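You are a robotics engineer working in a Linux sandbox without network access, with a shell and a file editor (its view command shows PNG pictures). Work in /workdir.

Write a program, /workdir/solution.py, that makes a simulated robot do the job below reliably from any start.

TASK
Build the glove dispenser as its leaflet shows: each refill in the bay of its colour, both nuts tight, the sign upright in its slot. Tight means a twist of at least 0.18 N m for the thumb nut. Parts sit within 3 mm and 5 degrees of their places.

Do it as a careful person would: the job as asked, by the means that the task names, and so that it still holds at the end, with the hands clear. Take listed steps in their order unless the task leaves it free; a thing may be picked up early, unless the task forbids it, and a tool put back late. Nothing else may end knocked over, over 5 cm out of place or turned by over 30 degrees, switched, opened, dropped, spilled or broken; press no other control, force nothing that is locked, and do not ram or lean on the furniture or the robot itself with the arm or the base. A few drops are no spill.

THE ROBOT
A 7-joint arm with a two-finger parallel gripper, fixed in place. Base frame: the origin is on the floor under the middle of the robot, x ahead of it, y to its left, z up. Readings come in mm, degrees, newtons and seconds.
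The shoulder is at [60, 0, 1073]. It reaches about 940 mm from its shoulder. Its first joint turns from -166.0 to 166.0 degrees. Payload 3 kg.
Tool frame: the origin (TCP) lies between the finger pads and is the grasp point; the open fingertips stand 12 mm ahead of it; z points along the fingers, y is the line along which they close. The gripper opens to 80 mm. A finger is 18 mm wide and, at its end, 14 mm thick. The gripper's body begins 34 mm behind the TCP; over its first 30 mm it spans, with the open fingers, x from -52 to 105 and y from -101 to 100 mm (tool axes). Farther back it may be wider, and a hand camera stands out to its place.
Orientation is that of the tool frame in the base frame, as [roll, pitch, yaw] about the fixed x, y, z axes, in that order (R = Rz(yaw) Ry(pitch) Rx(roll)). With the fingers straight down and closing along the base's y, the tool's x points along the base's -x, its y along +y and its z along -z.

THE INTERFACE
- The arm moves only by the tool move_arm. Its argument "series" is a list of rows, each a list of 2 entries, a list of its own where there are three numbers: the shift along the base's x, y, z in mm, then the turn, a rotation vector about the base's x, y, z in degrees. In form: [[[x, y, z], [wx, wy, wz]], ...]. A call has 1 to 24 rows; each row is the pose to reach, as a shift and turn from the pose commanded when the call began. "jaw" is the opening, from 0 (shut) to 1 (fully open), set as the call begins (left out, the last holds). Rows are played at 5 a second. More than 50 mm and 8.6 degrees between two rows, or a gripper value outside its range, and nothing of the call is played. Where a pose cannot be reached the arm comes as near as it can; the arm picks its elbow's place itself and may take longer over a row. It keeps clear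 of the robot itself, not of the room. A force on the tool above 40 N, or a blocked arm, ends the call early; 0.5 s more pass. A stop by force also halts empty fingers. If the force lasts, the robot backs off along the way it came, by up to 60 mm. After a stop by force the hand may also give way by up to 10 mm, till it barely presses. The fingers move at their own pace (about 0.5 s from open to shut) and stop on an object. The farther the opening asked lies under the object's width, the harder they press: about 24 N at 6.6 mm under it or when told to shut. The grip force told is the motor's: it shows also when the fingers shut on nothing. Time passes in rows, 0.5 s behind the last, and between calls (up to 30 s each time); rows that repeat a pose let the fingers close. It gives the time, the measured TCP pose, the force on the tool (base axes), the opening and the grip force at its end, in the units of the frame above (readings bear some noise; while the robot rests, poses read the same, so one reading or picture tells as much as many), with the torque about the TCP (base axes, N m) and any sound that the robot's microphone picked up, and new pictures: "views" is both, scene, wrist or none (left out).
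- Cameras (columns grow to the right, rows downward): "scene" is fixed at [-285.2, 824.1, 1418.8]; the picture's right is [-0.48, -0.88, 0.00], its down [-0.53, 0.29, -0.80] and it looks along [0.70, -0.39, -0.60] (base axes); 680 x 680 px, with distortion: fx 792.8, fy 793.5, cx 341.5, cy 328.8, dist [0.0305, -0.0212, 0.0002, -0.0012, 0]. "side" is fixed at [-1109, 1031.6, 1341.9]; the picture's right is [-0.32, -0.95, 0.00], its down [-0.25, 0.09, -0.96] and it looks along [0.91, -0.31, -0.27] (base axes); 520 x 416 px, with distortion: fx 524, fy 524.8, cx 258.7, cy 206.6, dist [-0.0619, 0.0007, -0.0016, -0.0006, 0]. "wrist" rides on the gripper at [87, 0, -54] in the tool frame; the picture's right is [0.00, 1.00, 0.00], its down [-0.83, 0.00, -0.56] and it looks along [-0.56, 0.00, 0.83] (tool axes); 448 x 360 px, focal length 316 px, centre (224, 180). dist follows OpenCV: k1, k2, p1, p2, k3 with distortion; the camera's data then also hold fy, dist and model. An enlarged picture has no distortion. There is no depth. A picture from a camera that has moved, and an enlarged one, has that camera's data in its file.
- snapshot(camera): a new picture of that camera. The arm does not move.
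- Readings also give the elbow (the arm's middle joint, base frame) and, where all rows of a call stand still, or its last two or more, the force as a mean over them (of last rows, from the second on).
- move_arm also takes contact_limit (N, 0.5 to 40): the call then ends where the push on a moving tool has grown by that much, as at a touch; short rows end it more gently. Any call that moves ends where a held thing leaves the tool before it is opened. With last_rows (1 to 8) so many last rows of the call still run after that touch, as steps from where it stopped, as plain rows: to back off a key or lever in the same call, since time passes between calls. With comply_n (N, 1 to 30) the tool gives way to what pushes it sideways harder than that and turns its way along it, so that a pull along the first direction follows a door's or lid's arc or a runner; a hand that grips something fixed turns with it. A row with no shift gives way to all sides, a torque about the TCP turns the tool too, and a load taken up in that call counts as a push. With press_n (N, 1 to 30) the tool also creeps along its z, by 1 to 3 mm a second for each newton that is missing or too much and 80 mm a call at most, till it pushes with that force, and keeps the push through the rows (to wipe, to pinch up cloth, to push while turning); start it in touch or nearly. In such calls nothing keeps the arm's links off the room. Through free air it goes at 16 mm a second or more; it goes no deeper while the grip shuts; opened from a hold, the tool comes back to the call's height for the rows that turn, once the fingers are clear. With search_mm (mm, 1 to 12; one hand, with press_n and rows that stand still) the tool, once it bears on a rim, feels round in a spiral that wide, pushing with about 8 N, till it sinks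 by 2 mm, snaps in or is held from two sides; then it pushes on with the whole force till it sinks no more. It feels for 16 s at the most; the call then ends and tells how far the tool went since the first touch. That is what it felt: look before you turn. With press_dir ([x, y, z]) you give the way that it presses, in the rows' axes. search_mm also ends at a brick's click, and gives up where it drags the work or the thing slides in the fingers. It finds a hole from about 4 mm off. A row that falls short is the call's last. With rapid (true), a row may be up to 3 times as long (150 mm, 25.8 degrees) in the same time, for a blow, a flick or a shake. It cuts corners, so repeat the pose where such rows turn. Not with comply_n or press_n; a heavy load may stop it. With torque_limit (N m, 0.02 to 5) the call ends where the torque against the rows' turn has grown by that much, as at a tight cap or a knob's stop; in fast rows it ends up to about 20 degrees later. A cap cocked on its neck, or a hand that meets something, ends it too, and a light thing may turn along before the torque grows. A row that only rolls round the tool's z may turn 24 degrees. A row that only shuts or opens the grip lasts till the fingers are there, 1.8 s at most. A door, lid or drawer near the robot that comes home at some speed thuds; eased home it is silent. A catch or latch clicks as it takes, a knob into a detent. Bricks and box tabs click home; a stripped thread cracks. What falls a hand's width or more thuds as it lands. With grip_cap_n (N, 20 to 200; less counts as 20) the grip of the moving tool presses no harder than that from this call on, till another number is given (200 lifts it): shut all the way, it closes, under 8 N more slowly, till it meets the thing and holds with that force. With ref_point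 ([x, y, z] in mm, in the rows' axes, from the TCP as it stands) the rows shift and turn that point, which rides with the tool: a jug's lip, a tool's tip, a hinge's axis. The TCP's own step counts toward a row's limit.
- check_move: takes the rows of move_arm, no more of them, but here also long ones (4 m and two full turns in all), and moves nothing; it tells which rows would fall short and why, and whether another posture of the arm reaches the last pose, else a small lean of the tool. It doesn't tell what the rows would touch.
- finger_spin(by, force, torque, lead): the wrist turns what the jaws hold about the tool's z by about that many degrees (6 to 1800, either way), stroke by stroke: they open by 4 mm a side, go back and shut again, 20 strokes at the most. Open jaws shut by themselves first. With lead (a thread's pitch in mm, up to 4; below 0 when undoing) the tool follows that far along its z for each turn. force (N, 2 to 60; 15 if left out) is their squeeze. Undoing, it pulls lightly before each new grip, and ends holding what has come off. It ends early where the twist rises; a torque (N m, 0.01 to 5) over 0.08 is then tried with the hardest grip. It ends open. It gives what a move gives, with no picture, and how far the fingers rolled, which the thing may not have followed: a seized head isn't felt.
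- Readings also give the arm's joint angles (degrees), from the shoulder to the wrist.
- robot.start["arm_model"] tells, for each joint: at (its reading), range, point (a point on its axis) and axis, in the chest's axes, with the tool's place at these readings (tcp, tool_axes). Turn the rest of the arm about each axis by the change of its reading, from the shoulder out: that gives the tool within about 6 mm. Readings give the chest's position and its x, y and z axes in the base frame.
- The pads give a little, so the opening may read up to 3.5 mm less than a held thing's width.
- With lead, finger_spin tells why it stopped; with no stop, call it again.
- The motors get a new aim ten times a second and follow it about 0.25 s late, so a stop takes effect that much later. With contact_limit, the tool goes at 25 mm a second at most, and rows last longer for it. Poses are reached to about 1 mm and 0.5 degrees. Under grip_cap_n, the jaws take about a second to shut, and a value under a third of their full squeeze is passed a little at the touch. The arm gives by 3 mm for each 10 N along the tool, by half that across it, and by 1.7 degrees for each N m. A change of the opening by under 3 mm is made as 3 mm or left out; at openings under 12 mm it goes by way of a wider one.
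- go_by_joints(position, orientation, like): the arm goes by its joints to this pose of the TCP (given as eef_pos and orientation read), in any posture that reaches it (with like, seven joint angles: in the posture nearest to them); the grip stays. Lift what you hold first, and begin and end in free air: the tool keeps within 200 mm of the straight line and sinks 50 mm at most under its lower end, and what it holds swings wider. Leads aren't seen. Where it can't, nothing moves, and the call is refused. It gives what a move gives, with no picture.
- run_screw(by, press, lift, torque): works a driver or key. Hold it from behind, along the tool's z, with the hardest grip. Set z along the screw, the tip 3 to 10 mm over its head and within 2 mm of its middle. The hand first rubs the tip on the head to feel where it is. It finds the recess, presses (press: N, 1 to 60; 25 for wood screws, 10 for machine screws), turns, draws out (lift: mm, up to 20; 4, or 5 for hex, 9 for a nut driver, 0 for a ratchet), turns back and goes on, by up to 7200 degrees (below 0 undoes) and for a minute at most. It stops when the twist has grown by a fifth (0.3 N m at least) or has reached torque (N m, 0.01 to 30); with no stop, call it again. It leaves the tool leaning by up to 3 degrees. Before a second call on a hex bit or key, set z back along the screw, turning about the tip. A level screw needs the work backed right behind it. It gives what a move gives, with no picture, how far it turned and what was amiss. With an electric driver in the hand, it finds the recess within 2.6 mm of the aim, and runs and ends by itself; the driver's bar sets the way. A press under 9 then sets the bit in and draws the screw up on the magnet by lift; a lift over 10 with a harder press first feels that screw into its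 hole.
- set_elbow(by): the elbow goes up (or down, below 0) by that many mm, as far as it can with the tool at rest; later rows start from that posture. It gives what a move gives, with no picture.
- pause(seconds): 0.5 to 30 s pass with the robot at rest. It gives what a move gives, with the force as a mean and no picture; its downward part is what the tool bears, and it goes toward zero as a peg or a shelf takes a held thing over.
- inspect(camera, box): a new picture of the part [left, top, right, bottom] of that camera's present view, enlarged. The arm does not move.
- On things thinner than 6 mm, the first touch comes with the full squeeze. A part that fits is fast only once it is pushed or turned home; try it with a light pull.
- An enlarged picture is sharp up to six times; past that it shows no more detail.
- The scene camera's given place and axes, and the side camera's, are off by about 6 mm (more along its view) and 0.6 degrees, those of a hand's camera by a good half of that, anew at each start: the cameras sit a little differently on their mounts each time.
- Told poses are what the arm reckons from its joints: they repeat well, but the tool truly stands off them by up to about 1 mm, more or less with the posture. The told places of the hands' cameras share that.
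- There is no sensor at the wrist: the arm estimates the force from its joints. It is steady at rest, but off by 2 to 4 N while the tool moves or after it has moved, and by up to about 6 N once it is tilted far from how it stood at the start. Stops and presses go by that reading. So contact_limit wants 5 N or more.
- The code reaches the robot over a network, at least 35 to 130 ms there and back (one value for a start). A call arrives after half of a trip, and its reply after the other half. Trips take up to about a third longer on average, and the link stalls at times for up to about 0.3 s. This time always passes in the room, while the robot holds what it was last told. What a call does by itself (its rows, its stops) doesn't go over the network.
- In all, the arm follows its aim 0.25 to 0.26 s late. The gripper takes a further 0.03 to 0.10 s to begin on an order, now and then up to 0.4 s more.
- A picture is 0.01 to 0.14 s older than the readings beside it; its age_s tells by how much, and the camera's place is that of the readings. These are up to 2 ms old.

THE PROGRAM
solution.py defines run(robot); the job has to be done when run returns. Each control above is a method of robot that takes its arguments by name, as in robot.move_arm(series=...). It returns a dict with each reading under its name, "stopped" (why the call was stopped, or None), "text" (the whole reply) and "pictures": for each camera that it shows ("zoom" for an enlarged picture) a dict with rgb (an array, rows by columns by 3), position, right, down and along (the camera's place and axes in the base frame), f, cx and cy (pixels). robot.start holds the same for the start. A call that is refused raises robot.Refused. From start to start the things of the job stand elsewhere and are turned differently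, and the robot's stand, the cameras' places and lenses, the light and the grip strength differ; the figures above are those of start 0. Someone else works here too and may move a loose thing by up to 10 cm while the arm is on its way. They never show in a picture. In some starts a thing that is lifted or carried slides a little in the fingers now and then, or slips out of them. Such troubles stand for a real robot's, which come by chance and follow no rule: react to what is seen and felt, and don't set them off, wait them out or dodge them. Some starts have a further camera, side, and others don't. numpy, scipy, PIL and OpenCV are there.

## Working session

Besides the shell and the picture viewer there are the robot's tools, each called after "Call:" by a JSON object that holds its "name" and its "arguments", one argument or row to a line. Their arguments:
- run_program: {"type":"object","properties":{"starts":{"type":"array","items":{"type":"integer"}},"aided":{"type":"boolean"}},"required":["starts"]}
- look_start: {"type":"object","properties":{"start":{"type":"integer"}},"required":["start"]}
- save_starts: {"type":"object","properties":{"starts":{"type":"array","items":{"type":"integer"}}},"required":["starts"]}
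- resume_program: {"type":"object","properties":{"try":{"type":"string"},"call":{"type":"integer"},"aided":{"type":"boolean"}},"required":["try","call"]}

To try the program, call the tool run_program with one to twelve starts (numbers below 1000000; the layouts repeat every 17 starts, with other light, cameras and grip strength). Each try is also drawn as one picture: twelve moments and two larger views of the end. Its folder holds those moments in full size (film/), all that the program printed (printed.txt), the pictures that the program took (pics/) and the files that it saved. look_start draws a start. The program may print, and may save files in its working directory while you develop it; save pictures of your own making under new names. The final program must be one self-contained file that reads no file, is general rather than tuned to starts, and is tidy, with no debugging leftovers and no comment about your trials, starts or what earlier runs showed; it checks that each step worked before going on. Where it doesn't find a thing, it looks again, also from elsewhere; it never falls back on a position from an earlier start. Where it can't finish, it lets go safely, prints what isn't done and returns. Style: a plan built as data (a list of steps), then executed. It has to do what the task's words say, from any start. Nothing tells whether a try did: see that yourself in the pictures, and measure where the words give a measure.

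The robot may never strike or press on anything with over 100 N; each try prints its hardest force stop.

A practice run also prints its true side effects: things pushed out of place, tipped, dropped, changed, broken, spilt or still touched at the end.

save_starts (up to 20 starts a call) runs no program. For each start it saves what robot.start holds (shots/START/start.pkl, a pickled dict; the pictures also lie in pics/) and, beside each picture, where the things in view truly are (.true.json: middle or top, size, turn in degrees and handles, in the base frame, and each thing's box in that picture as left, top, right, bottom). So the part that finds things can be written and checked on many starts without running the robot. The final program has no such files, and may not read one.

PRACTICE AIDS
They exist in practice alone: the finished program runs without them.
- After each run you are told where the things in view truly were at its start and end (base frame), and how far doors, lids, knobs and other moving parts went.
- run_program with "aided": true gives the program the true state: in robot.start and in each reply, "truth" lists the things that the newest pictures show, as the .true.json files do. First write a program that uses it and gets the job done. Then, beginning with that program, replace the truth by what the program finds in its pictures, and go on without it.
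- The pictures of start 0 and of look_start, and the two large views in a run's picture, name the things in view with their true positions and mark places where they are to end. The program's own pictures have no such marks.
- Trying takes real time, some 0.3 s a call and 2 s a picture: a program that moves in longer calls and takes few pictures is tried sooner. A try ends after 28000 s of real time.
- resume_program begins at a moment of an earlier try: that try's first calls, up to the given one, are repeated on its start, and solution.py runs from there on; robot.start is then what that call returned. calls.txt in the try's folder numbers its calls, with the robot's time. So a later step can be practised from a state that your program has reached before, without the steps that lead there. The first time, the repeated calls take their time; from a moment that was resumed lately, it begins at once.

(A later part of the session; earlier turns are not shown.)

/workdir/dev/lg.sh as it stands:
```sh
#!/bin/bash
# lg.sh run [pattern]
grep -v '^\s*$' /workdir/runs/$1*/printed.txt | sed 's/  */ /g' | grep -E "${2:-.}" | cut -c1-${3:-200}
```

```bash
cd /workdir && for s in 9 11 12 13 14 15 18 19 20; do echo "== $s"; dev/lg.sh 025_start${s}/ "." 200 2>/dev/null | head -0; grep -v '^\s*$' runs/025_start$s/printed.txt | sed 's/  */ /g' | awk '/^> fit sign/{f=1} f' | awk '/^> let_go/{g=1; buf=""} g{buf=buf"\n"$0} /^> check_seat/{if(g){last=buf; g=0}} END{print last}' | cut -c1-190; done
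```

```text
== 9

> let_go
 #714 t1133 move_a 2 [[0.0, 0.0, 0.0], [0.0, 0.0, 0.0]] {'jaw': 0.3} -> [261.7, 379.4, 853.1] F[1.6, -1.5, -0.2] g24.1/0.1 q7 -5.5 ez 1367 
> stand_upright sign
 #715 t1134 pause {'seconds': 0.5} -> [261.7, 379.5, 853.1] F[1.9, -1.5, 0.2] g24.1/0.0 q7 -5.5 ez 1367 
 FIT149 seen_in_seat x1 sup 0.91 col 1.00 seen 0.25 moved [ 0.07 -0.32 -0.74 -0.14 0.02 -0.3 ] at [267.85 392.28 800.4 ] yaw 161.92 pics [716]
 SEAT sign [ 0.07 -0.32 -0.74 -0.14 0.02 -0.3 ]
 #717 t1136 move_a 5 [[0.0, 0.0, 40.0], [0.0, 0.0, 0.0]] -> [262.0, 379.2, 892.7] F[1.2, 1.3, -1.0] g24.1/0.1 q7 -6.3 ez 1379 
> check_seat sign
== 11

> let_go
 TRUE gloves sign [370.0, 610.0, 800.0] 132.0 3
 #601 t1075 move_a 2 [[0.0, 0.0, 0.0], [0.0, 0.0, 0.0]] {'jaw': 0.3} -> [382.8, 600.0, 853.0] F[1.2, 1.5, -0.1] g24.1/0.2 q7 -57.2 ez 1258 
> stand_upright sign
 #602 t1076 pause {'seconds': 0.5} -> [382.8, 600.0, 853.0] F[1.2, 1.4, 0.0] g24.1/0.1 q7 -57.2 ez 1258 
 FIT122 seen_in_seat x3 sup 0.74 col 1.00 seen 0.32 moved [ 0.56 -0.07 0.11 0.24 -0.6 0.2 ] at [371.67 609.26 798.97] yaw -138.36 pics [603]
 SEAT sign [ 0.56 -0.07 0.11 0.24 -0.6 0.2 ]
 #604 t1078 move_a 5 [[0.0, 0.0, 40.0], [0.0, 0.0, 0.0]] -> [382.7, 599.7, 893.4] F[0.0, 0.8, -2.4] g24.1/0.0 q7 -58.1 ez 1275 
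> check_seat sign
== 12

> let_go
 #512 t871 move_a 2 [[0.0, 0.0, 0.0], [0.0, 0.0, 0.0]] {'jaw': 0.3} -> [339.0, 489.7, 853.3] F[0.4, -0.5, 0.7] g24.2/0.0 q7 -146.9 ez 1335 
> stand_upright sign
 #513 t872 pause {'seconds': 0.5} -> [339.0, 489.7, 853.3] F[0.4, -0.5, 0.7] g24.2/0.1 q7 -146.9 ez 1335 
 FIT101 seen_in_seat x1 sup 0.95 col 1.00 seen 0.62 moved [-0.33 0.08 0.36 0.4 0.1 -0.27] at [329.88 483.9 799.46] yaw -64.74 pics [514]
 SEAT sign [-0.33 0.08 0.36 0.4 0.1 -0.27]
 #515 t874 move_a 5 [[0.0, 0.0, 40.0], [0.0, 0.0, 0.0]] -> [339.0, 489.2, 893.2] F[-0.7, -0.3, -1.7] g24.2/0.0 q7 -146.3 ez 1350 
> check_seat sign
== 13

> let_go
 TRUE gloves sign [495.0, 517.0, 800.0] 130.0 3
 #558 t912 move_a 2 [[0.0, 0.0, 0.0], [0.0, 0.0, 0.0]] {'jaw': 0.3} -> [507.7, 508.1, 852.7] F[0.4, -1.0, 0.3] g24.0/0.0 q7 -76.1 ez 1270 
> stand_upright sign
 #559 t914 pause {'seconds': 0.5} -> [507.7, 508.1, 852.7] F[0.4, -1.0, 0.3] g24.0/0.0 q7 -76.1 ez 1270 
 FIT108 seen_in_seat x3 sup 0.90 col 0.95 seen 0.67 moved [ 3.09 -1.6 -0.47 0.06 3.25 0.17] at [494.68 515.91 798.31] yaw -139.77 pics [560]
 SEAT sign None
 #561 t915 move_a 2 [[0.0, 0.0, 0.0], [0.0, 0.0, 0.0]] {'jaw': 0.0} -> [507.8, 508.1, 852.8] F[0.2, -1.1, 0.3] g4.0/24.9 q7 -76.1 ez 1270 
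 #562 t916 move_a 2 [[0.0, 0.0, 0.0], [0.0, 0.0, 0.0]] {'jaw': 0.3} -> [507.7, 508.1, 852.7] F[0.2, -1.2, 0.1] g24.0/0.0 q7 -76.1 ez 1270 
 #563 t917 pause {'seconds': 0.5} -> [507.8, 508.1, 852.8] F[0.1, -1.2, 0.1] g24.0/0.1 q7 -76.1 ez 1270 
 FIT109 seen_in_seat x1 sup 0.93 col 1.00 seen 0.61 moved [-0.21 0.21 1.28 0.47 -0.36 0.11] at [498.36 516.66 800.07] yaw -139.84 pics [564]
 SEAT sign [-0.21 0.21 1.28 0.47 -0.36 0.11]
 #565 t919 move_a 5 [[0.0, 0.0, 40.0], [0.0, 0.0, 0.0]] -> [507.4, 506.9, 892.2] F[-1.0, 1.1, -0.1] g24.0/0.2 q7 -76.5 ez 1287 
> check_seat sign
== 14

> let_go
 #519 t907 move_a 1 [[0.0, 0.0, 0.8], [0.0, 0.0, 0.0]] -> [476.3, 581.4, 853.3] F[-1.7, -0.7, 5.5] g4.0/37.8 q7 -75.7 ez 1235 
 TRUE gloves sign [464.0, 586.0, 800.0] 141.0 3
 #520 t908 move_a 2 [[0.0, 0.0, 0.0], [0.0, 0.0, 0.0]] {'jaw': 0.3} -> [476.2, 581.3, 853.2] F[-0.6, -0.9, 1.4] g24.0/0.0 q7 -75.7 ez 1235 
> stand_upright sign
 #521 t909 pause {'seconds': 0.5} -> [476.2, 581.3, 853.2] F[-0.7, -0.6, 1.4] g24.0/0.0 q7 -75.7 ez 1235 
 FIT100 seen_in_seat x3 sup 0.64 col 0.34 seen 0.62 moved [ 0.36 0.14 0.76 0.39 -0.28 0.11] at [465.33 589.11 800.21] yaw -128.79 pics [522]
 SEAT sign None
 #523 t911 move_a 2 [[0.0, 0.0, 0.0], [0.0, 0.0, 0.0]] {'jaw': 0.0} -> [476.2, 581.3, 853.2] F[-0.8, -1.1, 1.4] g4.0/38.0 q7 -75.7 ez 1235 
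 #524 t912 move_a 2 [[0.0, 0.0, 0.0], [0.0, 0.0, 0.0]] {'jaw': 0.3} -> [476.2, 581.3, 853.2] F[-0.7, -1.0, 1.5] g24.0/0.0 q7 -75.7 ez 1235 
 #525 t913 pause {'seconds': 0.5} -> [476.2, 581.3, 853.2] F[-0.3, -0.8, 1.4] g24.0/0.0 q7 -75.7 ez 1235 
 FIT101 seen_in_seat x3 sup 0.66 col 0.39 seen 0.62 moved [ 0.47 0.43 0.65 0.15 -0.34 0.12] at [465.49 588.85 800.09] yaw -128.78 pics [526]
 SEAT sign None
 #527 t914 move_a 2 [[0.0, 0.0, 0.0], [0.0, 0.0, 0.0]] {'jaw': 0.0} -> [476.2, 581.3, 853.2] F[-0.7, -0.7, 1.3] g4.0/37.8 q7 -75.7 ez 1235 
 TRUE gloves sign [468.0, 592.0, 800.0] 141.0 3
 #528 t916 move_a 2 [[0.0, 0.0, 0.0], [0.0, 0.0, 0.0]] {'jaw': 0.3} -> [476.2, 581.3, 853.2] F[-0.6, -1.1, 1.7] g24.0/0.0 q7 -75.7 ez 1235 
 #529 t917 pause {'seconds': 0.5} -> [476.2, 581.3, 853.2] F[-0.6, -1.0, 1.4] g24.0/0.1 q7 -75.7 ez 1235 
 FIT102 seen_in_seat x3 sup 0.97 col 1.00 seen 0.68 moved [-3.05 -1.09 -0.37 -0.28 -3.17 0.1 ] at [466.51 592.54 799.08] yaw -128.79 pics [530]
 SEAT sign [-3.05 -1.09 -0.37 -0.28 -3.17 0.1 ]
 #531 t918 move_a 2 [[0.0, 0.0, 0.0], [0.0, 0.0, 0.0]] {'jaw': 0.0} -> [476.2, 581.3, 853.2] F[-0.9, -1.2, 2.2] g4.0/37.7 q7 -75.7 ez 1235 
 #532 t920 move_a 2 [[0.0, 0.0, 0.0], [0.0, 0.0, 0.0]] {'jaw': 0.3} -> [476.2, 581.3, 853.2] F[-0.9, -0.9, 1.5] g24.0/0.1 q7 -75.7 ez 1235 
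 #533 t921 move_a 5 [[0.0, 0.0, 40.0], [0.0, 0.0, 0.0]] -> [476.5, 580.9, 891.1] F[-1.5, -1.3, -0.2] g24.0/0.0 q7 -76.3 ez 1251 
> check_seat sign
== 15

> let_go
 TRUE gloves sign [465.0, 533.0, 800.0] 24.0 3
 #631 t1043 move_a 2 [[0.0, 0.0, 0.0], [0.0, 0.0, 0.0]] {'jaw': 0.3} -> [451.9, 522.7, 853.4] F[-0.4, -0.9, 3.1] g23.9/0.2 q7 35.7 ez 1287 
> stand_upright sign
 #632 t1044 pause {'seconds': 0.5} -> [451.9, 522.7, 853.5] F[-0.5, -1.2, 3.1] g23.9/0.0 q7 35.7 ez 1287 
 FIT101 seen_in_seat x2 sup 0.92 col 1.00 seen 0.61 moved [ 3.76 -0.46 -0.69 -0.55 3.24 -0.09] at [465.01 531.62 799.28] yaw 114.14 pics [633]
 SEAT sign None
 #634 t1045 move_a 2 [[0.0, 0.0, 0.0], [0.0, 0.0, 0.0]] {'jaw': 0.0} -> [451.8, 522.8, 853.4] F[-0.3, -0.5, 2.7] g4.0/27.4 q7 35.6 ez 1287 
 #635 t1047 move_a 2 [[0.0, 0.0, 0.0], [0.0, 0.0, 0.0]] {'jaw': 0.3} -> [451.8, 522.8, 853.4] F[-0.1, -0.8, 2.6] g23.9/0.1 q7 35.6 ez 1287 
 #636 t1048 pause {'seconds': 0.5} -> [451.8, 522.8, 853.4] F[-0.2, -0.8, 2.6] g23.9/0.1 q7 35.6 ez 1287 
 FIT102 seen_in_seat x2 sup 0.92 col 1.00 seen 0.61 moved [ 3.8 -0.37 -0.68 -0.55 3.26 -0.08] at [464.92 531.62 799.3 ] yaw 114.15 pics [637]
 SEAT sign None
 #638 t1049 move_a 2 [[0.0, 0.0, 0.0], [0.0, 0.0, 0.0]] {'jaw': 0.0} -> [451.7, 522.9, 853.4] F[-0.3, -0.5, 2.6] g4.0/28.0 q7 35.5 ez 1287 
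 #639 t1050 move_a 2 [[0.0, 0.0, 0.0], [0.0, 0.0, 0.0]] {'jaw': 0.3} -> [451.7, 522.9, 853.4] F[-0.3, -0.9, 2.7] g23.9/0.1 q7 35.5 ez 1287 
 #640 t1051 pause {'seconds': 0.5} -> [451.7, 522.9, 853.4] F[-0.2, -0.7, 2.7] g23.9/0.1 q7 35.5 ez 1287 
 FIT103 seen_in_seat x1 sup 0.97 col 1.00 seen 0.58 moved [-0.29 -0.37 -1.02 -0.21 -0.12 -0.17] at [466.59 527.89 798.96] yaw 114.07 pics [641]
 SEAT sign [-0.29 -0.37 -1.02 -0.21 -0.12 -0.17]
 TRUE gloves sign [466.0, 530.0, 799.0] 24.0 0
 #642 t1053 move_a 5 [[0.0, 0.0, 40.0], [0.0, 0.0, 0.0]] -> [451.9, 522.2, 893.1] F[-0.3, 0.4, 1.0] g23.9/0.1 q7 34.8 ez 1304 
> check_seat sign
== 18

> let_go
 #627 t1107 move_a 1 [[0.0, 0.0, 0.8], [0.0, 0.0, 0.0]] -> [201.8, 665.7, 854.4] F[0.7, 1.5, 4.1] g4.0/31.9 q7 41.0 ez 1269 
 #628 t1108 move_a 2 [[0.0, 0.0, 0.0], [0.0, 0.0, 0.0]] {'jaw': 0.3} -> [201.8, 665.5, 853.3] F[1.1, 0.2, 0.5] g24.0/0.1 q7 41.5 ez 1269 
> stand_upright sign
 TRUE gloves sign [212.0, 679.0, 799.0] 45.0 0
 #629 t1109 pause {'seconds': 0.5} -> [201.9, 665.6, 853.4] F[1.1, 0.2, 0.5] g24.0/0.0 q7 41.5 ez 1269 
 FIT102 seen_in_seat x1 sup 1.00 col 1.00 seen 0.55 moved [ 0.6 -1.17 -1.13 -0.23 0.22 -0.17] at [215.06 676.84 798.11] yaw 134.55 pics [630]
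 SEAT sign [ 0.6 -1.17 -1.13 -0.23 0.22 -0.17]
 #631 t1111 move_a 5 [[0.0, 0.0, 40.0], [0.0, 0.0, 0.0]] -> [201.6, 665.4, 893.4] F[-0.4, -0.2, -0.1] g24.0/0.0 q7 40.9 ez 1286 
> check_seat sign
== 19

> let_go
 #551 t946 move_a 2 [[0.0, 0.0, 0.0], [0.0, 0.0, 0.0]] {'jaw': 0.3} -> [485.6, 490.0, 853.1] F[-1.7, -1.7, 3.0] g24.1/0.1 q7 -83.1 ez 1291 
> stand_upright sign
 TRUE gloves sign [476.0, 499.0, 799.0] 134.0 0
 #552 t948 pause {'seconds': 0.5} -> [485.6, 490.0, 853.1] F[-1.7, -1.7, 3.0] g24.1/0.0 q7 -83.1 ez 1291 
 FIT101 seen_in_seat x3 sup 0.60 col 1.00 seen 0.62 moved [-0.01 -0.12 0.17 0.33 0.09 -0.04] at [477.6 498.99 798.31] yaw -135.87 pics [553]
 SEAT sign None
 #554 t949 move_a 2 [[0.0, 0.0, 0.0], [0.0, 0.0, 0.0]] {'jaw': 0.0} -> [485.6, 490.0, 853.1] F[-2.0, -1.9, 3.5] g4.1/36.2 q7 -83.1 ez 1291 
 #555 t950 move_a 2 [[0.0, 0.0, 0.0], [0.0, 0.0, 0.0]] {'jaw': 0.3} -> [485.6, 490.0, 853.1] F[-1.6, -1.6, 3.2] g24.1/0.0 q7 -83.1 ez 1291 
 #556 t951 pause {'seconds': 0.5} -> [485.6, 490.0, 853.1] F[-1.7, -1.6, 3.1] g24.1/0.1 q7 -83.1 ez 1291 
 FIT102 seen_in_seat x3 sup 0.58 col 1.00 seen 0.62 moved [ 0.04 -0.05 0.23 0.35 0.11 -0. ] at [477.61 498.91 798.37] yaw -135.83 pics [557]
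 SEAT sign None
 #558 t952 move_a 2 [[0.0, 0.0, 0.0], [0.0, 0.0, 0.0]] {'jaw': 0.0} -> [485.6, 490.0, 853.1] F[-1.9, -1.8, 3.4] g4.1/35.8 q7 -83.1 ez 1291 
 #559 t954 move_a 2 [[0.0, 0.0, 0.0], [0.0, 0.0, 0.0]] {'jaw': 0.3} -> [485.6, 490.0, 853.1] F[-1.6, -1.7, 3.1] g24.1/0.0 q7 -83.1 ez 1291 
 #560 t955 pause {'seconds': 0.5} -> [485.6, 490.0, 853.1] F[-1.7, -1.6, 3.1] g24.1/0.0 q7 -83.1 ez 1291 
 FIT103 seen_in_seat x3 sup 0.61 col 0.98 seen 0.62 moved [-0.22 -0.05 0.29 0.33 -0.15 -0.1 ] at [477.8 499.09 798.43] yaw -135.94 pics [561]
 SEAT sign [-0.22 -0.05 0.29 0.33 -0.15 -0.1 ]
 #562 t957 move_a 5 [[0.0, 0.0, 40.0], [0.0, 0.0, 0.0]] -> [485.8, 490.0, 892.7] F[-1.8, -1.0, 1.3] g24.1/0.1 q7 -83.2 ez 1307 
> check_seat sign
== 20

> let_go
 TRUE gloves sign [363.0, 569.0, 800.0] 65.0 3
 #535 t959 move_a 2 [[0.0, 0.0, 0.0], [0.0, 0.0, 0.0]] {'jaw': 0.3} -> [361.0, 557.8, 851.7] F[0.1, -0.8, 1.0] g24.0/0.0 q7 4.8 ez 1298 
> stand_upright sign
 #536 t960 pause {'seconds': 0.5} -> [361.0, 557.8, 851.7] F[0.2, -0.7, 0.8] g24.0/0.0 q7 4.8 ez 1298 
 FIT104 seen_in_seat x3 sup 0.65 col 0.44 seen 0.63 moved [ 0.82 -2.45 0.59 0.17 -0.09 -0.28] at [366.22 571.69 799.43] yaw 154.71 pics [537]
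 SEAT sign [ 0.82 -2.45 0.59 0.17 -0.09 -0.28]
 #538 t961 move_a 5 [[0.0, 0.0, 40.0], [0.0, 0.0, 0.0]] -> [361.7, 558.0, 891.4] F[-0.4, -2.1, -0.3] g24.0/0.1 q7 3.8 ez 1315 
> check_seat sign
```

```bash
cd /workdir && ls runs/025_start20; tail -c 1500 runs/025_start20/printed.txt | tr -s ' ' | tail -5; ls runs/025_start20/film; ls runs/*.png runs/*.jpg 2>/dev/null | tail
```

```text
calls.txt
film
film.png
fit000.jpg
fit001.jpg
fit002.jpg
fit003.jpg
fit004.jpg
fit005.jpg
fit006.jpg
fit007.jpg
fit008.jpg
fit009.jpg
fit010.jpg
fit011.jpg
fit012.jpg
fit013.jpg
fit014.jpg
fit015.jpg
fit016.jpg
fit017.jpg
fit018.jpg
fit019.jpg
fit020.jpg
fit021.jpg
fit022.jpg
fit023.jpg
fit024.jpg
fit025.jpg
fit026.jpg
fit027.jpg
fit028.jpg
fit029.jpg
fit030.jpg
fit031.jpg
fit032.jpg
fit033.jpg
fit034.jpg
fit035.jpg
fit036.jpg
fit037.jpg
fit038.jpg
fit039.jpg
fit040.jpg
fit041.jpg
fit042.jpg
fit043.jpg
fit044.jpg
fit045.jpg
fit046.jpg
fit047.jpg
fit048.jpg
fit049.jpg
fit050.jpg
fit051.jpg
fit052.jpg
fit053.jpg
fit054.jpg
fit055.jpg
fit056.jpg
fit057.jpg
fit058.jpg
fit059.jpg
fit060.jpg
fit061.jpg
fit062.jpg
fit063.jpg
fit064.jpg
fit065.jpg
fit066.jpg
fit067.jpg
fit068.jpg
fit069.jpg
fit070.jpg
fit071.jpg
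fit072.jpg
fit073.jpg
fit074.jpg
fit075.jpg
fit076.jpg
fit077.jpg
fit078.jpg
fit079.jpg
fit080.jpg
fit081.jpg
fit082.jpg
fit083.jpg
fit084.jpg
fit085.jpg
fit086.jpg
fit087.jpg
fit088.jpg
fit089.jpg
fit090.jpg
fit091.jpg
fit092.jpg
fit093.jpg
fit094.jpg
fit095.jpg
fit096.jpg
fit097.jpg
fit098.jpg
fit099.jpg
fit100.jpg
fit101.jpg
fit102.jpg
fit103.jpg
fit104.jpg
fit105.jpg
fit106.jpg
fit107.jpg
fit108.jpg
fit109.jpg
fit110.jpg
fit111.jpg
fit112.jpg
fit113.jpg
fit114.jpg
fit115.jpg
fit116.jpg
fit117.jpg
fit118.jpg
fit119.jpg
fit120.jpg
fit121.jpg
fit122.jpg
fit123.jpg
fit124.jpg
fit125.jpg
fit126.jpg
fit127.jpg
fit128.jpg
fit129.jpg
fit130.jpg
fit131.jpg
fit132.jpg
fit133.jpg
fit134.jpg
fit135.jpg
fit136.jpg
fit137.jpg
fit138.jpg
fit139.jpg
fit140.jpg
fit141.jpg
fit142.jpg
fit143.jpg
fit144.jpg
fit145.jpg
fit146.jpg
fit147.jpg
fit148.jpg
fit149.jpg
fit150.jpg
fit151.jpg
fit152.jpg
pics
printed.txt
solution.py
states.pkl
 
00_0s.png
01_49s.png
02_83s.png
03_138s.png
04_219s.png
05_303s.png
06_597s.png
07_887s.png
08_1092s.png
09_1344s.png
10_1569s.png
11_1917s.png
```

```bash
cd /workdir && python -c "
import cv2,numpy as np
a=[cv2.imread(f'runs/025_start21/fit{n:03d}.jpg') for n in (74,76)]
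b=cv2.imread('runs/025_start21/fit072.jpg')
print(a[0].shape,b.shape)
cv2.imwrite('v/a.png',np.vstack([np.hstack(a),b]))
"; grep -h "seen_in_seat" runs/025_start*/printed.txt | awk '{print $5}' | sort -n | uniq -c | head -50 | tr '\n' ' '
```

```text
(504, 627, 3) (504, 1254, 3)
      1 0.33       1 0.36       2 0.38       1 0.40       3 0.42       2 0.43       1 0.45       2 0.46       2 0.47       4 0.48       3 0.49       3 0.50       1 0.51       1 0.52       1 0.53       2 0.54       1 0.57       2 0.58       1 0.59       2 0.60       1 0.61       2 0.62       3 0.64       2 0.65       1 0.66       3 0.67       1 0.68       4 0.69       3 0.70       2 0.71       4 0.73       1 0.74       3 0.75       2 0.76       2 0.77       2 0.79       4 0.81       2 0.82       3 0.85       2 0.86       6 0.87       2 0.88       3 0.89       4 0.90      10 0.91       8 0.92       9 0.93       6 0.94      13 0.95      13 0.96 
```

View /workdir/v/a.png

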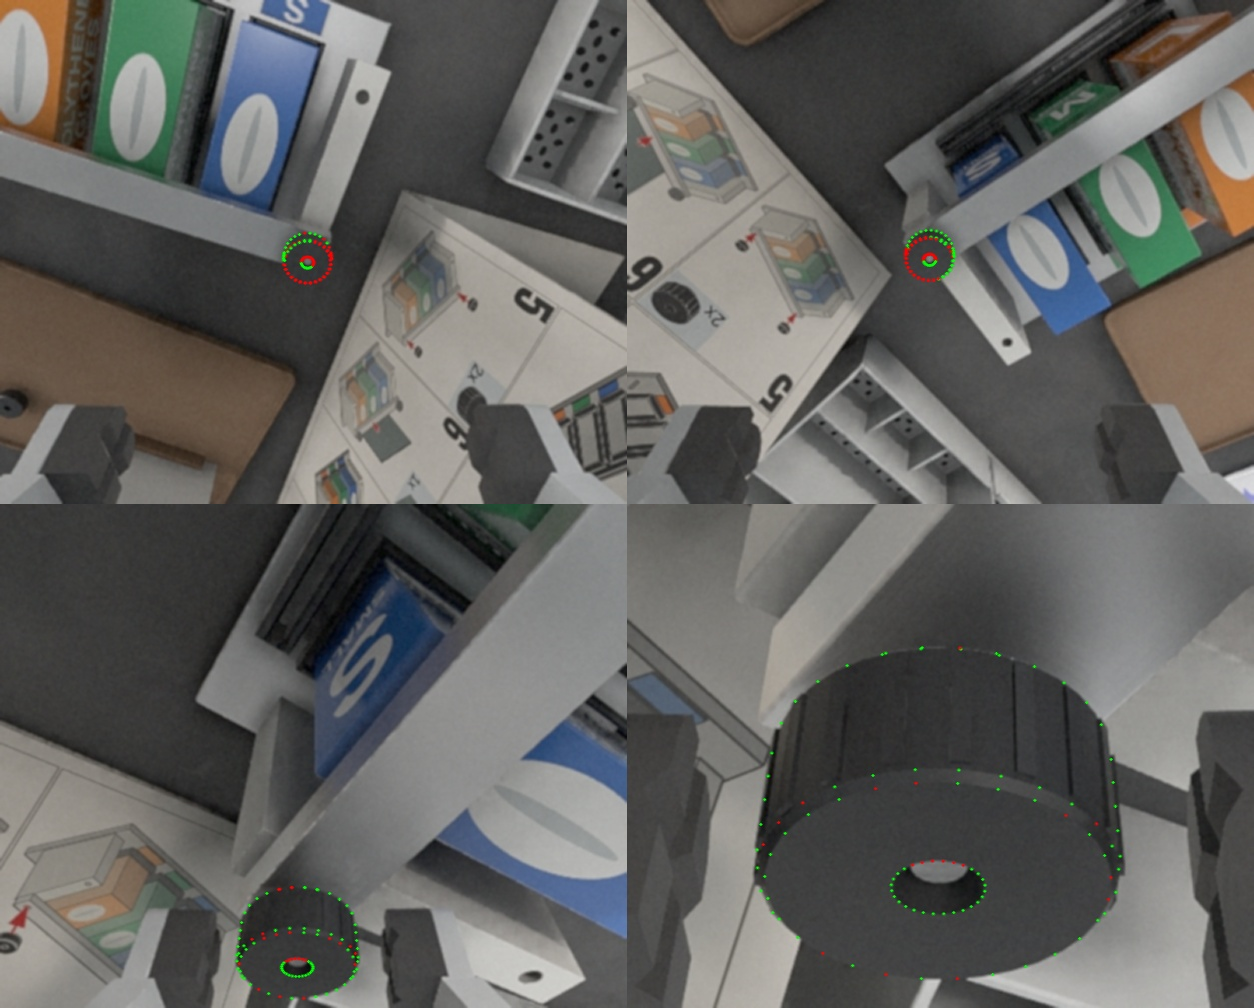

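```bash
cd /workdir && for s in 15 18; do echo "== $s"; dev/lg.sh 025_start$s "." 250 | grep -v "^ #\|TEXT" | grep -B12 -A12 "no room" | head -60; done
```

```text
== 15
 HEIGHT stands_fast True
> check_seat thumb nut
 FIT78 refit_base x9 sup 0.79 col 0.88 seen 0.57 moved [-1.71 -0.45 -0.47 -0.01 0.03 0.18] at [496.2 460.04 731.49] yaw 24.26 pics [418]
 FIT79 seen_in_seat x1 sup 0.73 col 1.00 seen 1.00 moved [-0.02 0.16 0.13 0.16 0.03 0. ] at [378.66 455.61 822.12] yaw 24.26 pics [418]
 SEAT thumb nut [-0.02 0.16 0.13 0.16 0.03 0. ]
> fit right thumb nut
> survey
 PARTS [('thumb nut', [575.5, 786.7, 730.9]), ('sign', [721.4, 263.0, 791.4])]
 GRASP thumb nut cost 10.00 
> take thumb nut
> surround thumb nut
 GRASP thumb nut cost 10.00 
! surround: Trouble no room to take the thumb nut
> recover
> fit right thumb nut
> survey
 PARTS [('thumb nut', [575.1, 786.8, 731.1]), ('sign', [716.4, 256.8, 791.6])]
 GRASP thumb nut cost 10.00 
> take thumb nut
> surround thumb nut
 GRASP thumb nut cost 10.00 
! surround: Trouble no room to take the thumb nut
> recover
> fit right thumb nut
> survey
 PARTS [('thumb nut', [608.4, 106.9, 732.1]), ('sign', [716.5, 256.7, 792.1])]
 GRASP thumb nut cost 0.17 gap 44.0 grip [-0. 0. 9.5] pitch 0 posture [232.15 71.02] [ 54.79 -77.77]
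> take thumb nut
> surround thumb nut
 GRASP thumb nut cost 0.17 gap 44.0 grip [-0. 0. 9.5] pitch 0 posture [232.15 71.02] [ 54.79 -77.77]
 FIT80 see_loose x1 sup 0.94 col 1.00 seen 1.00 moved [-1.06 0.31 -0.84 0.35 -0.01 0. ] at [607.35 107.16 731.21] yaw 0.00 pics [515, 516]
 GRASP thumb nut cost 0.17 gap 44.0 grip [-0. 0. 9.5] pitch 0 posture [232.89 71.07] [ 54.79 -77.77]
 FIT81 see_loose x1 sup 0.95 col 1.00 seen 1.00 moved [-0.02 0.15 0.18 0.09 0.11 -0. ] at [607.34 107.31 731.39] yaw 0.00 pics [519, 520]
 TRUE thumb nut [607.0, 108.0, 757.0] -35.0 0
== 18
 HEIGHT stands_fast True
> check_seat thumb nut
 FIT78 refit_base x1 sup 0.81 col 0.50 seen 0.58 moved [-1.71 1.19 -0.08 0.01 0.01 0.46] at [266.01 622.72 731.21] yaw 44.85 pics [457]
 FIT79 seen_in_seat x1 sup 0.73 col 1.00 seen 1.00 moved [-0.53 0.29 1.24 0.1 -0.18 -0. ] at [157.11 576.85 822.93] yaw 44.85 pics [457]
 SEAT thumb nut [-0.53 0.29 1.24 0.1 -0.18 -0. ]
> fit right thumb nut
> survey
 PARTS [('thumb nut', [424.1, 933.4, 730.8]), ('sign', [533.2, 464.8, 790.1])]
 GRASP thumb nut cost 10.00 
> take thumb nut
> surround thumb nut
 GRASP thumb nut cost 10.00 
! surround: Trouble no room to take the thumb nut
> recover
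> fit right thumb nut
> survey
 PARTS [('thumb nut', [387.1, 353.0, 730.8]), ('sign', [533.0, 464.8, 791.0])]
 GRASP thumb nut cost 0.17 gap 44.0 grip [-0. 0. 9.5] pitch 0 posture [306.38 67.19] [ 33.57 -133.89]
> take thumb nut
> surround thumb nut
 GRASP thumb nut cost 0.17 gap 44.0 grip [-0. 0. 9.5] pitch 0 posture [306.38 67.19] [ 33.57 -133.89]
 FIT80 see_loose x1 sup 0.95 col 1.00 seen 1.00 moved [-1.6 -0.87 0.73 0.15 0.43 0. ] at [385.48 352.1 731.48] yaw 0.00 pics [488, 489]
 GRASP thumb nut cost 0.17 gap 44.0 grip [-0. 0. 9.5] pitch 0 posture [308.24 67.26] [ 33.57 -133.89]
 FIT81 see_loose x1 sup 0.97 col 1.00 seen 1.00 moved [-0.03 0.12 -0.15 -0.01 0.05 -0. ] at [385.44 352.22 731.34] yaw 0.00 pics [492, 493]
 TRUE thumb nut [385.0, 353.0, 732.0] -51.0 1
```

```bash
cd /workdir && dev/lg.sh 025_start19 "." 260 | grep -n -i "force\|stopped\|above" | grep -v "contact_limit" | head; echo; dev/lg.sh 025_start22 "." 250 | grep -v "^ #\|TEXT" | grep -B14 -A12 "no room" | head -50
```

```text
128: TEXT wrist_torque: [-0.04, 0.14, 0.04] | stopped in row 5: the force on the tool changed by as much as was asked; the commanded pose now lies on the row's line, as far along as the tool got
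138: TEXT wrist_torque: [-0.02, 0.14, -0.04] | stopped in row 3: the force on the tool changed by as much as was asked; the commanded pose now lies on the row's line, as far along as the tool got
423: #273 t347 move_a 2 [[0.0, 0.0, 0.0], [0.0, 0.0, 0.0]] {'jaw': 0.55} -> [465.2, 403.3, 798.6] F[0.8, -1.8, 1.4] g49.6/0.0 q7 6.1 ez 1305 stopped in row 1: the force on the tool passed its limit at 40 N (the readings are from after the stop); the commanded pose
424: TEXT mean force: [-1.45, -2.39, 3.77] | wrist_torque: [0.11, 0.31, 0.03] | stops so far: 1, the hardest at 40 N | stopped in row 1: the force on the tool passed its limit at 40 N (the readings are from after the stop); the commanded pose is now the measured o
556: TEXT wrist_torque: [0.02, 0.06, -0.08] | stops so far: 1, the hardest at 40 N | stopped in row 4: the force on the tool changed by as much as was asked; the commanded pose now lies on the row's line, as far along as the tool got
573: #369 t517 finger {'by': 1800, 'force': 60, 'torque': 0.35, 'lead': 1.0} -> [378.9, 556.0, 834.5] F[-0.4, -2.5, 2.2] g39.1/0.0 q7 118.7 ez 1285 
574: TEXT mean force: [-0.22, -1.79, 2.49] | wrist_torque: [0.14, 0.05, -0.04] | stops so far: 1, the hardest at 40 N | fingers rolled: 1060.0 | strokes: 7
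585: #377 t590 finger {'by': 1602, 'force': 60, 'torque': 0.35, 'lead': 1.0} -> [379.4, 555.5, 831.1] F[0.6, -1.0, 1.5] g39.1/0.1 q7 118.4 ez 1283 
586: TEXT mean force: [0.14, -0.29, 1.07] | wrist_torque: [-0.03, 0.09, 0.01] | stops so far: 1, the hardest at 40 N | fingers rolled: 1050.0 | strokes: 7
599: #388 t626 finger {'by': 669, 'force': 60, 'torque': 0.35, 'lead': 1.0} -> [379.4, 555.5, 831.3] F[0.3, 0.1, 2.9] g39.4/0.0 q7 -30.3 ez 1280 the twist at the wrist rose to the torque asked for

> take blue refill
> surround blue refill
 GRASP blue refill cost 1.16 gap 52.0 grip [ 0. -0. 31.5] pitch 0 posture [25.01 31.25] [ 71.58 -95.1 ]
 TRUE blue glove refill [257.0, 722.0, 760.0] -45.0 0
 FIT22 see_loose x9 sup 0.18 col 0.23 seen 1.00 moved [ 0.31 -0.05 0.35 0.01 -0. 0.06] at [259.71 752.4 758.79] yaw 133.94 pics [116]
! surround: Trouble the blue refill is not where it was
> recover
> fit blue refill
> survey
 PARTS [('blue refill', [255.9, 722.7, 758.1]), ('green refill', [306.3, 704.9, 758.3]), ('orange refill', [352.3, 657.3, 758.3]), ('keeper bar', [656.6, 347.8, 728.3]), ('thumb nut', [665.1, 242.2, 731.1]), ('thumb nut', [619.5, 204.1, 730.9]), ('si
 GRASP blue refill cost 10.00 
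> take blue refill
> surround blue refill
 GRASP blue refill cost 10.00 
! surround: Trouble no room to take the blue refill
> recover
> fit blue refill
> survey
 PARTS [('blue refill', [255.6, 722.2, 758.2]), ('green refill', [306.1, 704.3, 758.5]), ('orange refill', [352.3, 656.9, 758.2]), ('keeper bar', [656.5, 347.7, 728.2]), ('thumb nut', [665.1, 241.7, 731.5]), ('thumb nut', [619.5, 204.3, 731.5]), ('si
 GRASP blue refill cost 10.00 
> take blue refill
> surround blue refill
 GRASP blue refill cost 10.00 
! surround: Trouble no room to take the blue refill
> recover
> fit blue refill
> survey
 PARTS [('blue refill', [255.7, 722.1, 758.0]), ('green refill', [306.2, 704.3, 758.2]), ('orange refill', [352.3, 656.8, 758.0]), ('keeper bar', [656.4, 347.7, 728.0]), ('thumb nut', [618.2, 203.6, 730.3]), ('thumb nut', [665.3, 241.9, 731.2]), ('si
 GRASP blue refill cost 10.00 
> take blue refill
> surround blue refill
 GRASP blue refill cost 10.00 
! surround: Trouble no room to take the blue refill
> recover
> fit blue refill
> survey
 PARTS [('blue refill', [256.0, 722.4, 758.0]), ('green refill', [306.4, 704.7, 758.2]), ('orange refill', [352.5, 657.1, 758.1]), ('keeper bar', [656.2, 347.7, 728.3]), ('thumb nut', [664.8, 242.2, 731.3]), ('thumb nut', [619.3, 204.8, 731.0]), ('si
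 GRASP blue refill cost 10.00 
> take blue refill
> surround blue refill
 GRASP blue refill cost 10.00 
! surround: Trouble no room to take the blue refill
> recover
> fit blue refill
> survey
 PARTS [('blue refill', [255.8, 722.4, 758.0]), ('green refill', [306.2, 704.5, 758.3]), ('orange refill', [352.3, 657.0, 758.2]), ('keeper bar', [656.3, 347.5, 728.2]), ('thumb nut', [664.6, 242.2, 731.3]), ('thumb nut', [617.7, 204.1, 730.4]), ('si
 GRASP blue refill cost 10.00 
> take blue refill
> surround blue refill
 GRASP blue refill cost 10.00 
```

```bash
cd /workdir && dev/lg.sh 025_start19 "." 330 | sed -n 392,436p
```

```text
 TRUE orange glove refill [393.0, 683.0, 922.0] -46.0 1
 #255 t328 move_a 6 [[0.0, 0.0, 136.4], [0.0, 0.0, 0.0]] -> [393.9, 683.9, 951.8] F[-1.2, -1.1, 1.2] g39.8/36.3 q7 24.0 ez 1227 
 TRUE orange glove refill [465.0, 402.0, 920.0] -46.0 1
 #256 t331 move_a 9 [[72.2, -281.1, -0.3], [0.0, 0.0, 0.5]] -> [465.5, 402.7, 950.9] F[0.1, -1.2, 0.3] g39.8/36.2 q7 2.3 ez 1363 
 #257 t332 pause {'seconds': 0.5} -> [465.4, 403.3, 951.5] F[-2.1, -1.0, 0.4] g39.8/36.7 q7 2.3 ez 1363 
 #258 t333 pause {'seconds': 0.5} -> [465.4, 403.3, 951.5] F[-2.2, -1.0, 0.4] g39.8/35.8 q7 2.3 ez 1363 
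 FIT46 see_load x1 sup 0.99 col 0.94 seen 0.69 moved [-1.72 0.03 -0.19 0.23 -0.83 0.24] at [466.63 402.18 919.7 ] yaw 134.74 pics [259, 260]
 FIT47 refit_base x1 sup 0.92 col 0.50 seen 0.30 moved [ 0.26 -0.08 -0.05 -0.01 -0.04 -0.01] at [424.06 445.5 730.88] yaw -45.54 pics [259, 260]
 TRUE orange glove refill [468.0, 406.0, 791.0] -46.0 0
 #261 t335 move_a 5 [[2.3, 4.0, -129.8], [-0.7, -0.7, -0.3]] -> [468.2, 406.8, 821.0] F[-0.1, -0.2, 0.3] g39.8/36.1 q7 5.9 ez 1314 
 #262 t336 pause {'seconds': 0.5} -> [468.2, 406.8, 821.2] F[-0.1, -0.1, 0.3] g39.8/36.1 q7 5.9 ez 1314 
 FIT48 see_load x1 sup 0.98 col 0.87 seen 0.70 moved [ 0.48 0.02 0.27 -0.04 -0.05 -0.15] at [469.51 405.58 789.7 ] yaw 134.59 pics [263, 264]
 FIT49 refit_base x1 sup 0.89 col 1.00 seen 0.16 moved [ 0.17 -0.19 0.15 0.04 -0.01 0.08] at [424.04 445.25 731.03] yaw -45.46 pics [263, 264]
 FIT50 refine_base x1 sup 0.90 col 1.00 seen 0.04 moved [ 0.38 -0.01 0.12 -0. -0. 0. ] at [424.3 444.97 731.15] yaw -45.46 pics [264]
> insert
 TRUE orange glove refill [464.0, 403.0, 789.0] -46.0 0
 #265 t338 move_a 2 [[-3.1, -3.4, -2.5], [0.1, 0.1, -0.1]] -> [465.0, 404.1, 819.0] F[0.5, -1.8, 1.1] g39.8/36.0 q7 6.0 ez 1315 
 TRUE orange glove refill [464.0, 403.0, 783.0] -46.0 0
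 #266 t339 move_a 2 [[-0.0, -0.0, -5.3], [0.0, 0.0, 0.0]] -> [465.1, 403.1, 813.5] F[0.1, 0.5, 2.6] g39.8/36.1 q7 6.0 ez 1313 
 TRUE orange glove refill [464.0, 403.0, 774.0] -46.0 0
 #267 t341 move_a 5 [[-0.0, -0.0, -9.0], [0.0, 0.0, 0.0]] {'contact_limit': 10} -> [465.0, 403.4, 804.7] F[-1.2, -0.1, 3.1] g39.8/36.1 q7 6.2 ez 1308 
 OFF [ 0.01 0. 6.03 -0.09 0.09 0.05]
 OFF [ 0.01 0. 6.03 -0.09 0.09 0.05]
 TRUE orange glove refill [465.0, 403.0, 768.0] -46.0 0
 #268 t343 move_a 7 [[-0.0, -0.0, -9.0], [0.0, 0.0, 0.0]] {'contact_limit': 10} -> [465.5, 403.6, 798.4] F[0.8, 0.0, 4.9] g39.8/36.0 q7 6.2 ez 1304 
 #269 t344 pause {'seconds': 0.5} -> [465.4, 403.5, 798.4] F[-0.9, -2.7, 7.4] g39.8/36.2 q7 6.2 ez 1304 
 FIT51 see_load x1 sup 0.99 col 0.87 seen 0.62 moved [ 0.04 0.11 0.1 -0.16 0. 0.02] at [466.56 402.35 766.99] yaw 134.61 pics [270]
 OFF [-0.04 -0.24 -0.18 -0.25 -0.11 0.07]
> let_go
 #271 t345 move_a 2 [[0.0, 0.0, 1.3], [0.0, 0.0, 0.0]] -> [465.3, 403.5, 798.4] F[-1.7, -3.5, 5.4] g39.4/35.8 q7 6.2 ez 1304 
 #272 t346 move_a 2 [[0.0, 0.0, 0.0], [0.0, 0.0, 0.0]] {'jaw': 0.48} -> [465.1, 403.3, 798.4] F[-1.0, -1.7, 2.1] g39.8/22.3 q7 6.3 ez 1305 
 #273 t347 move_a 2 [[0.0, 0.0, 0.0], [0.0, 0.0, 0.0]] {'jaw': 0.55} -> [465.2, 403.3, 798.6] F[0.8, -1.8, 1.4] g49.6/0.0 q7 6.1 ez 1305 stopped in row 1: the force on the tool passed its limit at 40 N (the readings are from after the stop); the commanded pose is now the measured one
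 TEXT mean force: [-1.45, -2.39, 3.77] | wrist_torque: [0.11, 0.31, 0.03] | stops so far: 1, the hardest at 40 N | stopped in row 1: the force on the tool passed its limit at 40 N (the readings are from after the stop); the commanded pose is now the measured one
 #274 t349 move_a 5 [[0.0, 0.0, 40.0], [0.0, 0.0, 0.0]] -> [464.7, 403.1, 838.8] F[-0.3, -1.8, -1.1] g49.6/0.1 q7 5.3 ez 1325 
> check_seat orange refill
 #275 t350 move_a 3 [[0.0, 0.0, 52.4], [0.0, 0.0, 0.0]] -> [465.1, 403.4, 891.2] F[-1.2, -0.6, 0.3] g49.6/0.0 q7 4.2 ez 1346 
 #276 t351 move_a 3 [[-15.4, -16.6, 62.8], [-6.9, 8.0, -0.1]] {'jaw': 1.0} -> [449.1, 387.4, 953.9] F[0.2, -1.3, 0.7] g79.6/0.0 q7 1.9 ez 1361 
 #277 t352 pause {'seconds': 0.5} -> [449.2, 387.2, 953.8] F[0.3, -1.3, 0.8] g79.6/0.0 q7 1.9 ez 1361 
 FIT52 refit_base x1 sup 0.87 col 1.00 seen 0.52 moved [-0.78 -0.02 0.27 -0. -0.02 -0.12] at [423.74 445.52 731.42] yaw -45.58 pics [278]
 FIT53 seen_in_seat x1 sup 0.97 col 1.00 seen 0.91 moved [-0.11 0.55 -0.01 0.15 -0.12 0.12] at [465.4 402.21 767.45] yaw 134.54 pics [278]
 SEAT orange refill [-0.11 0.55 -0.01 0.15 -0.12 0.12]
> fit keeper bar
> survey
 PARTS [('keeper bar', [624.9, 340.0, 727.9]), ('thumb nut', [661.3, 239.0, 731.1]), ('thumb nut', [626.2, 190.6, 731.1]), ('sign', [738.9, 337.5, 790.7])]
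 GRASP keeper bar cost 2.26 gap 54.0 grip [ 0. 50. 9.] pitch 0 posture [175.38 -25.89] [189.48 -88.7 ]
```

```bash
cd /workdir && grep -h -A3 "^> let_go" runs/025_start*/printed.txt | grep "jaw" | sed 's/  */ /g' | awk '{for(i=1;i<=NF;i++) if($i ~ /^g[0-9]/) g=$i; for(i=1;i<=NF;i++) if($i=="{'"'"'jaw'"'"':") j=$(i+1); print j, g}' | sort | uniq -c | sort -k2,2 -k3,3 | awk '{printf "%s %s x%s; ", $2,$3,$1}' | fold -w 200
```

```text
0.21} g17.9/19.0 x1; 0.21} g17.9/19.4 x1; 0.21} g18.0/16.8 x1; 0.21} g18.0/16.9 x1; 0.21} g18.0/18.2 x1; 0.21} g18.0/18.5 x2; 0.21} g18.0/18.7 x1; 0.21} g18.0/18.8 x1; 0.21} g18.0/19.0 x1; 0.21} g18.0
/19.1 x1; 0.21} g18.0/19.2 x1; 0.21} g18.0/20.4 x1; 0.21} g18.0/20.7 x1; 0.21} g18.0/21.6 x1; 0.21} g18.0/21.8 x1; 0.21} g18.0/22.0 x1; 0.21} g18.0/22.3 x1; 0.21} g18.0/24.4 x1; 0.21} g18.0/25.3 x1; 0
.21} g18.1/21.5 x1; 0.21} g18.1/21.7 x1; 0.28} g21.8/0.0 x3; 0.28} g21.8/0.1 x1; 0.28} g22.0/0.0 x8; 0.28} g22.0/0.1 x2; 0.28} g22.1/0.0 x3; 0.28} g22.1/0.1 x4; 0.28} g22.1/0.2 x1; 0.28} g23.7/22.6 x1
; 0.28} g23.8/19.4 x1; 0.28} g23.8/19.5 x1; 0.28} g23.8/20.0 x1; 0.28} g23.8/20.1 x1; 0.28} g23.8/21.0 x1; 0.28} g23.8/22.4 x1; 0.29} g23.8/17.4 x1; 0.29} g23.8/21.0 x1; 0.29} g23.8/24.7 x1; 0.29} g24
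.8/19.4 x1; 0.29} g24.8/21.1 x1; 0.29} g24.8/22.1 x1; 0.29} g24.8/22.5 x1; 0.29} g25.0/19.7 x1; 0.35} g27.7/0.0 x1; 0.35} g27.7/0.1 x1; 0.35} g27.8/0.0 x3; 0.35} g27.8/0.1 x3; 0.35} g27.9/0.1 x2; 0.3}
 g23.9/0.2 x1; 0.3} g24.0/0.0 x3; 0.3} g24.0/0.1 x1; 0.3} g24.1/0.1 x2; 0.3} g24.1/0.2 x1; 0.3} g24.2/0.0 x1; 0.3} g24.6/20.0 x1; 0.3} g24.7/19.9 x1; 0.3} g24.7/22.2 x1; 0.3} g24.8/17.0 x1; 0.3} g24.8
/19.8 x1; 0.3} g24.8/22.1 x1; 0.3} g24.8/22.6 x1; 0.3} g24.8/24.8 x1; 0.3} g25.0/20.5 x1; 0.3} g25.0/24.8 x1; 0.3} g25.2/17.8 x1; 0.3} g25.2/22.1 x1; 0.3} g25.2/22.2 x1; 0.3} g25.4/19.7 x1; 0.47} g37.
7/0.0 x2; 0.47} g37.7/0.1 x4; 0.47} g37.8/0.0 x5; 0.47} g37.8/0.1 x1; 0.47} g37.9/0.0 x1; 0.47} g38.0/0.1 x2; 0.47} g38.1/0.0 x1; 0.47} g38.2/0.1 x1; 0.47} g38.4/0.1 x2; 0.48} g39.5/20.1 x1; 0.48} g39
.6/16.9 x1; 0.48} g39.6/19.6 x1; 0.48} g39.6/21.6 x1; 0.48} g39.6/21.9 x2; 0.48} g39.6/22.0 x1; 0.48} g39.7/19.5 x1; 0.48} g39.8/16.9 x1; 0.48} g39.8/17.6 x1; 0.48} g39.8/18.8 x1; 0.48} g39.8/19.1 x1;
 0.48} g39.8/19.4 x1; 0.48} g39.8/19.7 x1; 0.48} g39.8/20.0 x1; 0.48} g39.8/20.2 x1; 0.48} g39.8/20.9 x1; 0.48} g39.8/21.4 x2; 0.48} g39.8/21.7 x2; 0.48} g39.8/21.8 x1; 0.48} g39.8/22.3 x1; 0.48} g39.
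8/24.4 x1; 0.48} g39.8/24.5 x1; 0.49} g40.0/19.1 x1; 0.49} g40.0/21.8 x1; 0.49} g40.0/25.0 x1; 0.49} g40.1/18.6 x1; 0.49} g40.2/18.7 x1; 0.55} g43.5/0.0 x1; 0.55} g43.5/0.2 x1; 0.55} g43.6/0.1 x1; 0.5
5} g43.7/0.0 x7; 0.55} g43.7/0.1 x5; 0.55} g43.7/0.2 x1; 0.55} g43.8/0.0 x1; 0.55} g43.8/0.1 x3; 0.55} g43.9/0.0 x3; 0.55} g43.9/0.1 x2; 0.55} g43.9/0.2 x1; 0.55} g44.0/0.0 x1; 0.55} g44.0/0.1 x1; 0.5
5} g44.1/0.1 x1; 0.55} g49.6/0.0 x1; 
```

```bash
cd /workdir && for d in runs/02[0-9]_start* runs/01[5-9]_start*; do n=$(grep -c "not where it was" $d/printed.txt 2>/dev/null); [ "$n" != "0" ] && { echo "== $d $n"; grep -v '^\s*$' $d/printed.txt | sed 's/  */ /g' | grep -v "^ #\|TEXT" | grep -B3 -m2 "not where it was" | cut -c1-170; }; done 2>/dev/null | head -120
```

```text
== runs/022_start2 4
 TRUE side cheek [495.0, 364.0, 922.0] -46.0 0
 FIT23 see_load x1 sup 0.98 col 1.00 seen 0.58 moved [ 0.16 0.87 -0.17 0.17 -0.07 -0.13] at [496.35 362.81 921.23] yaw 134.71 sd [0.14 0.15 0.24 0.14 0.13 0.17]
 FIT24 refit_base x9 sup 0.22 col 0.50 seen 0.26 moved [ 5.41 -0.24 -0.21 -0. 0. -0.24] at [424.47 436.85 731.74] yaw -45.55 sd [0.21 0.28 0.45 0.05 0.05 0.15]
! line_up: the base is not where it was
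! fit: the base is not where it was
== runs/022_start4 2
 TRUE thumb nut [586.0, 613.0, 888.0] 40.0 19
 FIT94 see_load x45 sup 0.64 col 1.00 seen 0.89 moved [ -1.27 1.09 -5.5 -15.42 0.17 0.02] at [585.52 611.75 887.46] yaw 173.40 sd [0.07 0.29 0.24 0.58 0.43 0.01]
 FIT95 refit_base x9 sup 0.29 col 0.50 seen 0.16 moved [-0.18 -4.56 0.43 -0.01 0.01 -0.3 ] at [463.53 517.9 731.93] yaw -137.69 sd [0.12 0.16 0.27 0.05 0.05 0.09]
! line_up: the base is not where it was
! fit: the base is not where it was
== runs/022_start8 6
> take thumb nut
 GRASP thumb nut cost 0.17 gap 44.0 grip [-0. 0. 9.5] pitch 0 posture [217.9 41.99] [288.34 -34.69]
 FIT61 see_loose x1 sup 0.90 col 0.58 seen 1.00 moved [ 0.89 0.7 1.13 0.18 0.35 -0. ] at [621.67 119.82 731.7 ] yaw 0.00 sd [0.19 0.12 0.27 0.33 0.32 0.01]
! take: the thumb nut is not where it was
! fit: the thumb nut is not where it was
== runs/025_start18 1
 GRASP orange refill cost 0.78 gap 58.0 grip [ 0. -0. 31.5] pitch 0 posture [62.72 41.01] [ 89.62 -65.2 ]
 TRUE orange glove refill [114.0, 780.0, 760.0] -36.0 0
 FIT42 see_loose x9 sup 0.21 col 0.04 seen 1.00 moved [-0.4 0.17 0.76 -0.05 -0.02 2.72] at [143.82 734.86 759.21] yaw 135.23 pics [221]
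! surround: Trouble the orange refill is not where it was
== runs/025_start22 1
 GRASP blue refill cost 1.16 gap 52.0 grip [ 0. -0. 31.5] pitch 0 posture [25.01 31.25] [ 71.58 -95.1 ]
 TRUE blue glove refill [257.0, 722.0, 760.0] -45.0 0
 FIT22 see_loose x9 sup 0.18 col 0.23 seen 1.00 moved [ 0.31 -0.05 0.35 0.01 -0. 0.06] at [259.71 752.4 758.79] yaw 133.94 pics [116]
! surround: Trouble the blue refill is not where it was
== runs/016_start0 4
> line_up
 FIT49 see_load<line_up sup 0.98 col 1.00 seen 0.43 moved [-0.33 -1.98 0.86 -0.74 -0.01 0.74] at [464.6 511.46 892.13] yaw -137.73 sd [0.24 0.22 1.07 0.5 0.48 0.17]
 FIT50 refit_base<line_up sup 0.37 col 0.56 seen 0.10 moved [-0.38 -0.27 -0.22 0.02 -0.01 0.13] at [432.28 480.35 731.08] yaw -47.98 sd [0.26 0.15 0.42 0.07 0.07 0.12]
! line_up: the base is not where it was
! fit: the base is not where it was
```

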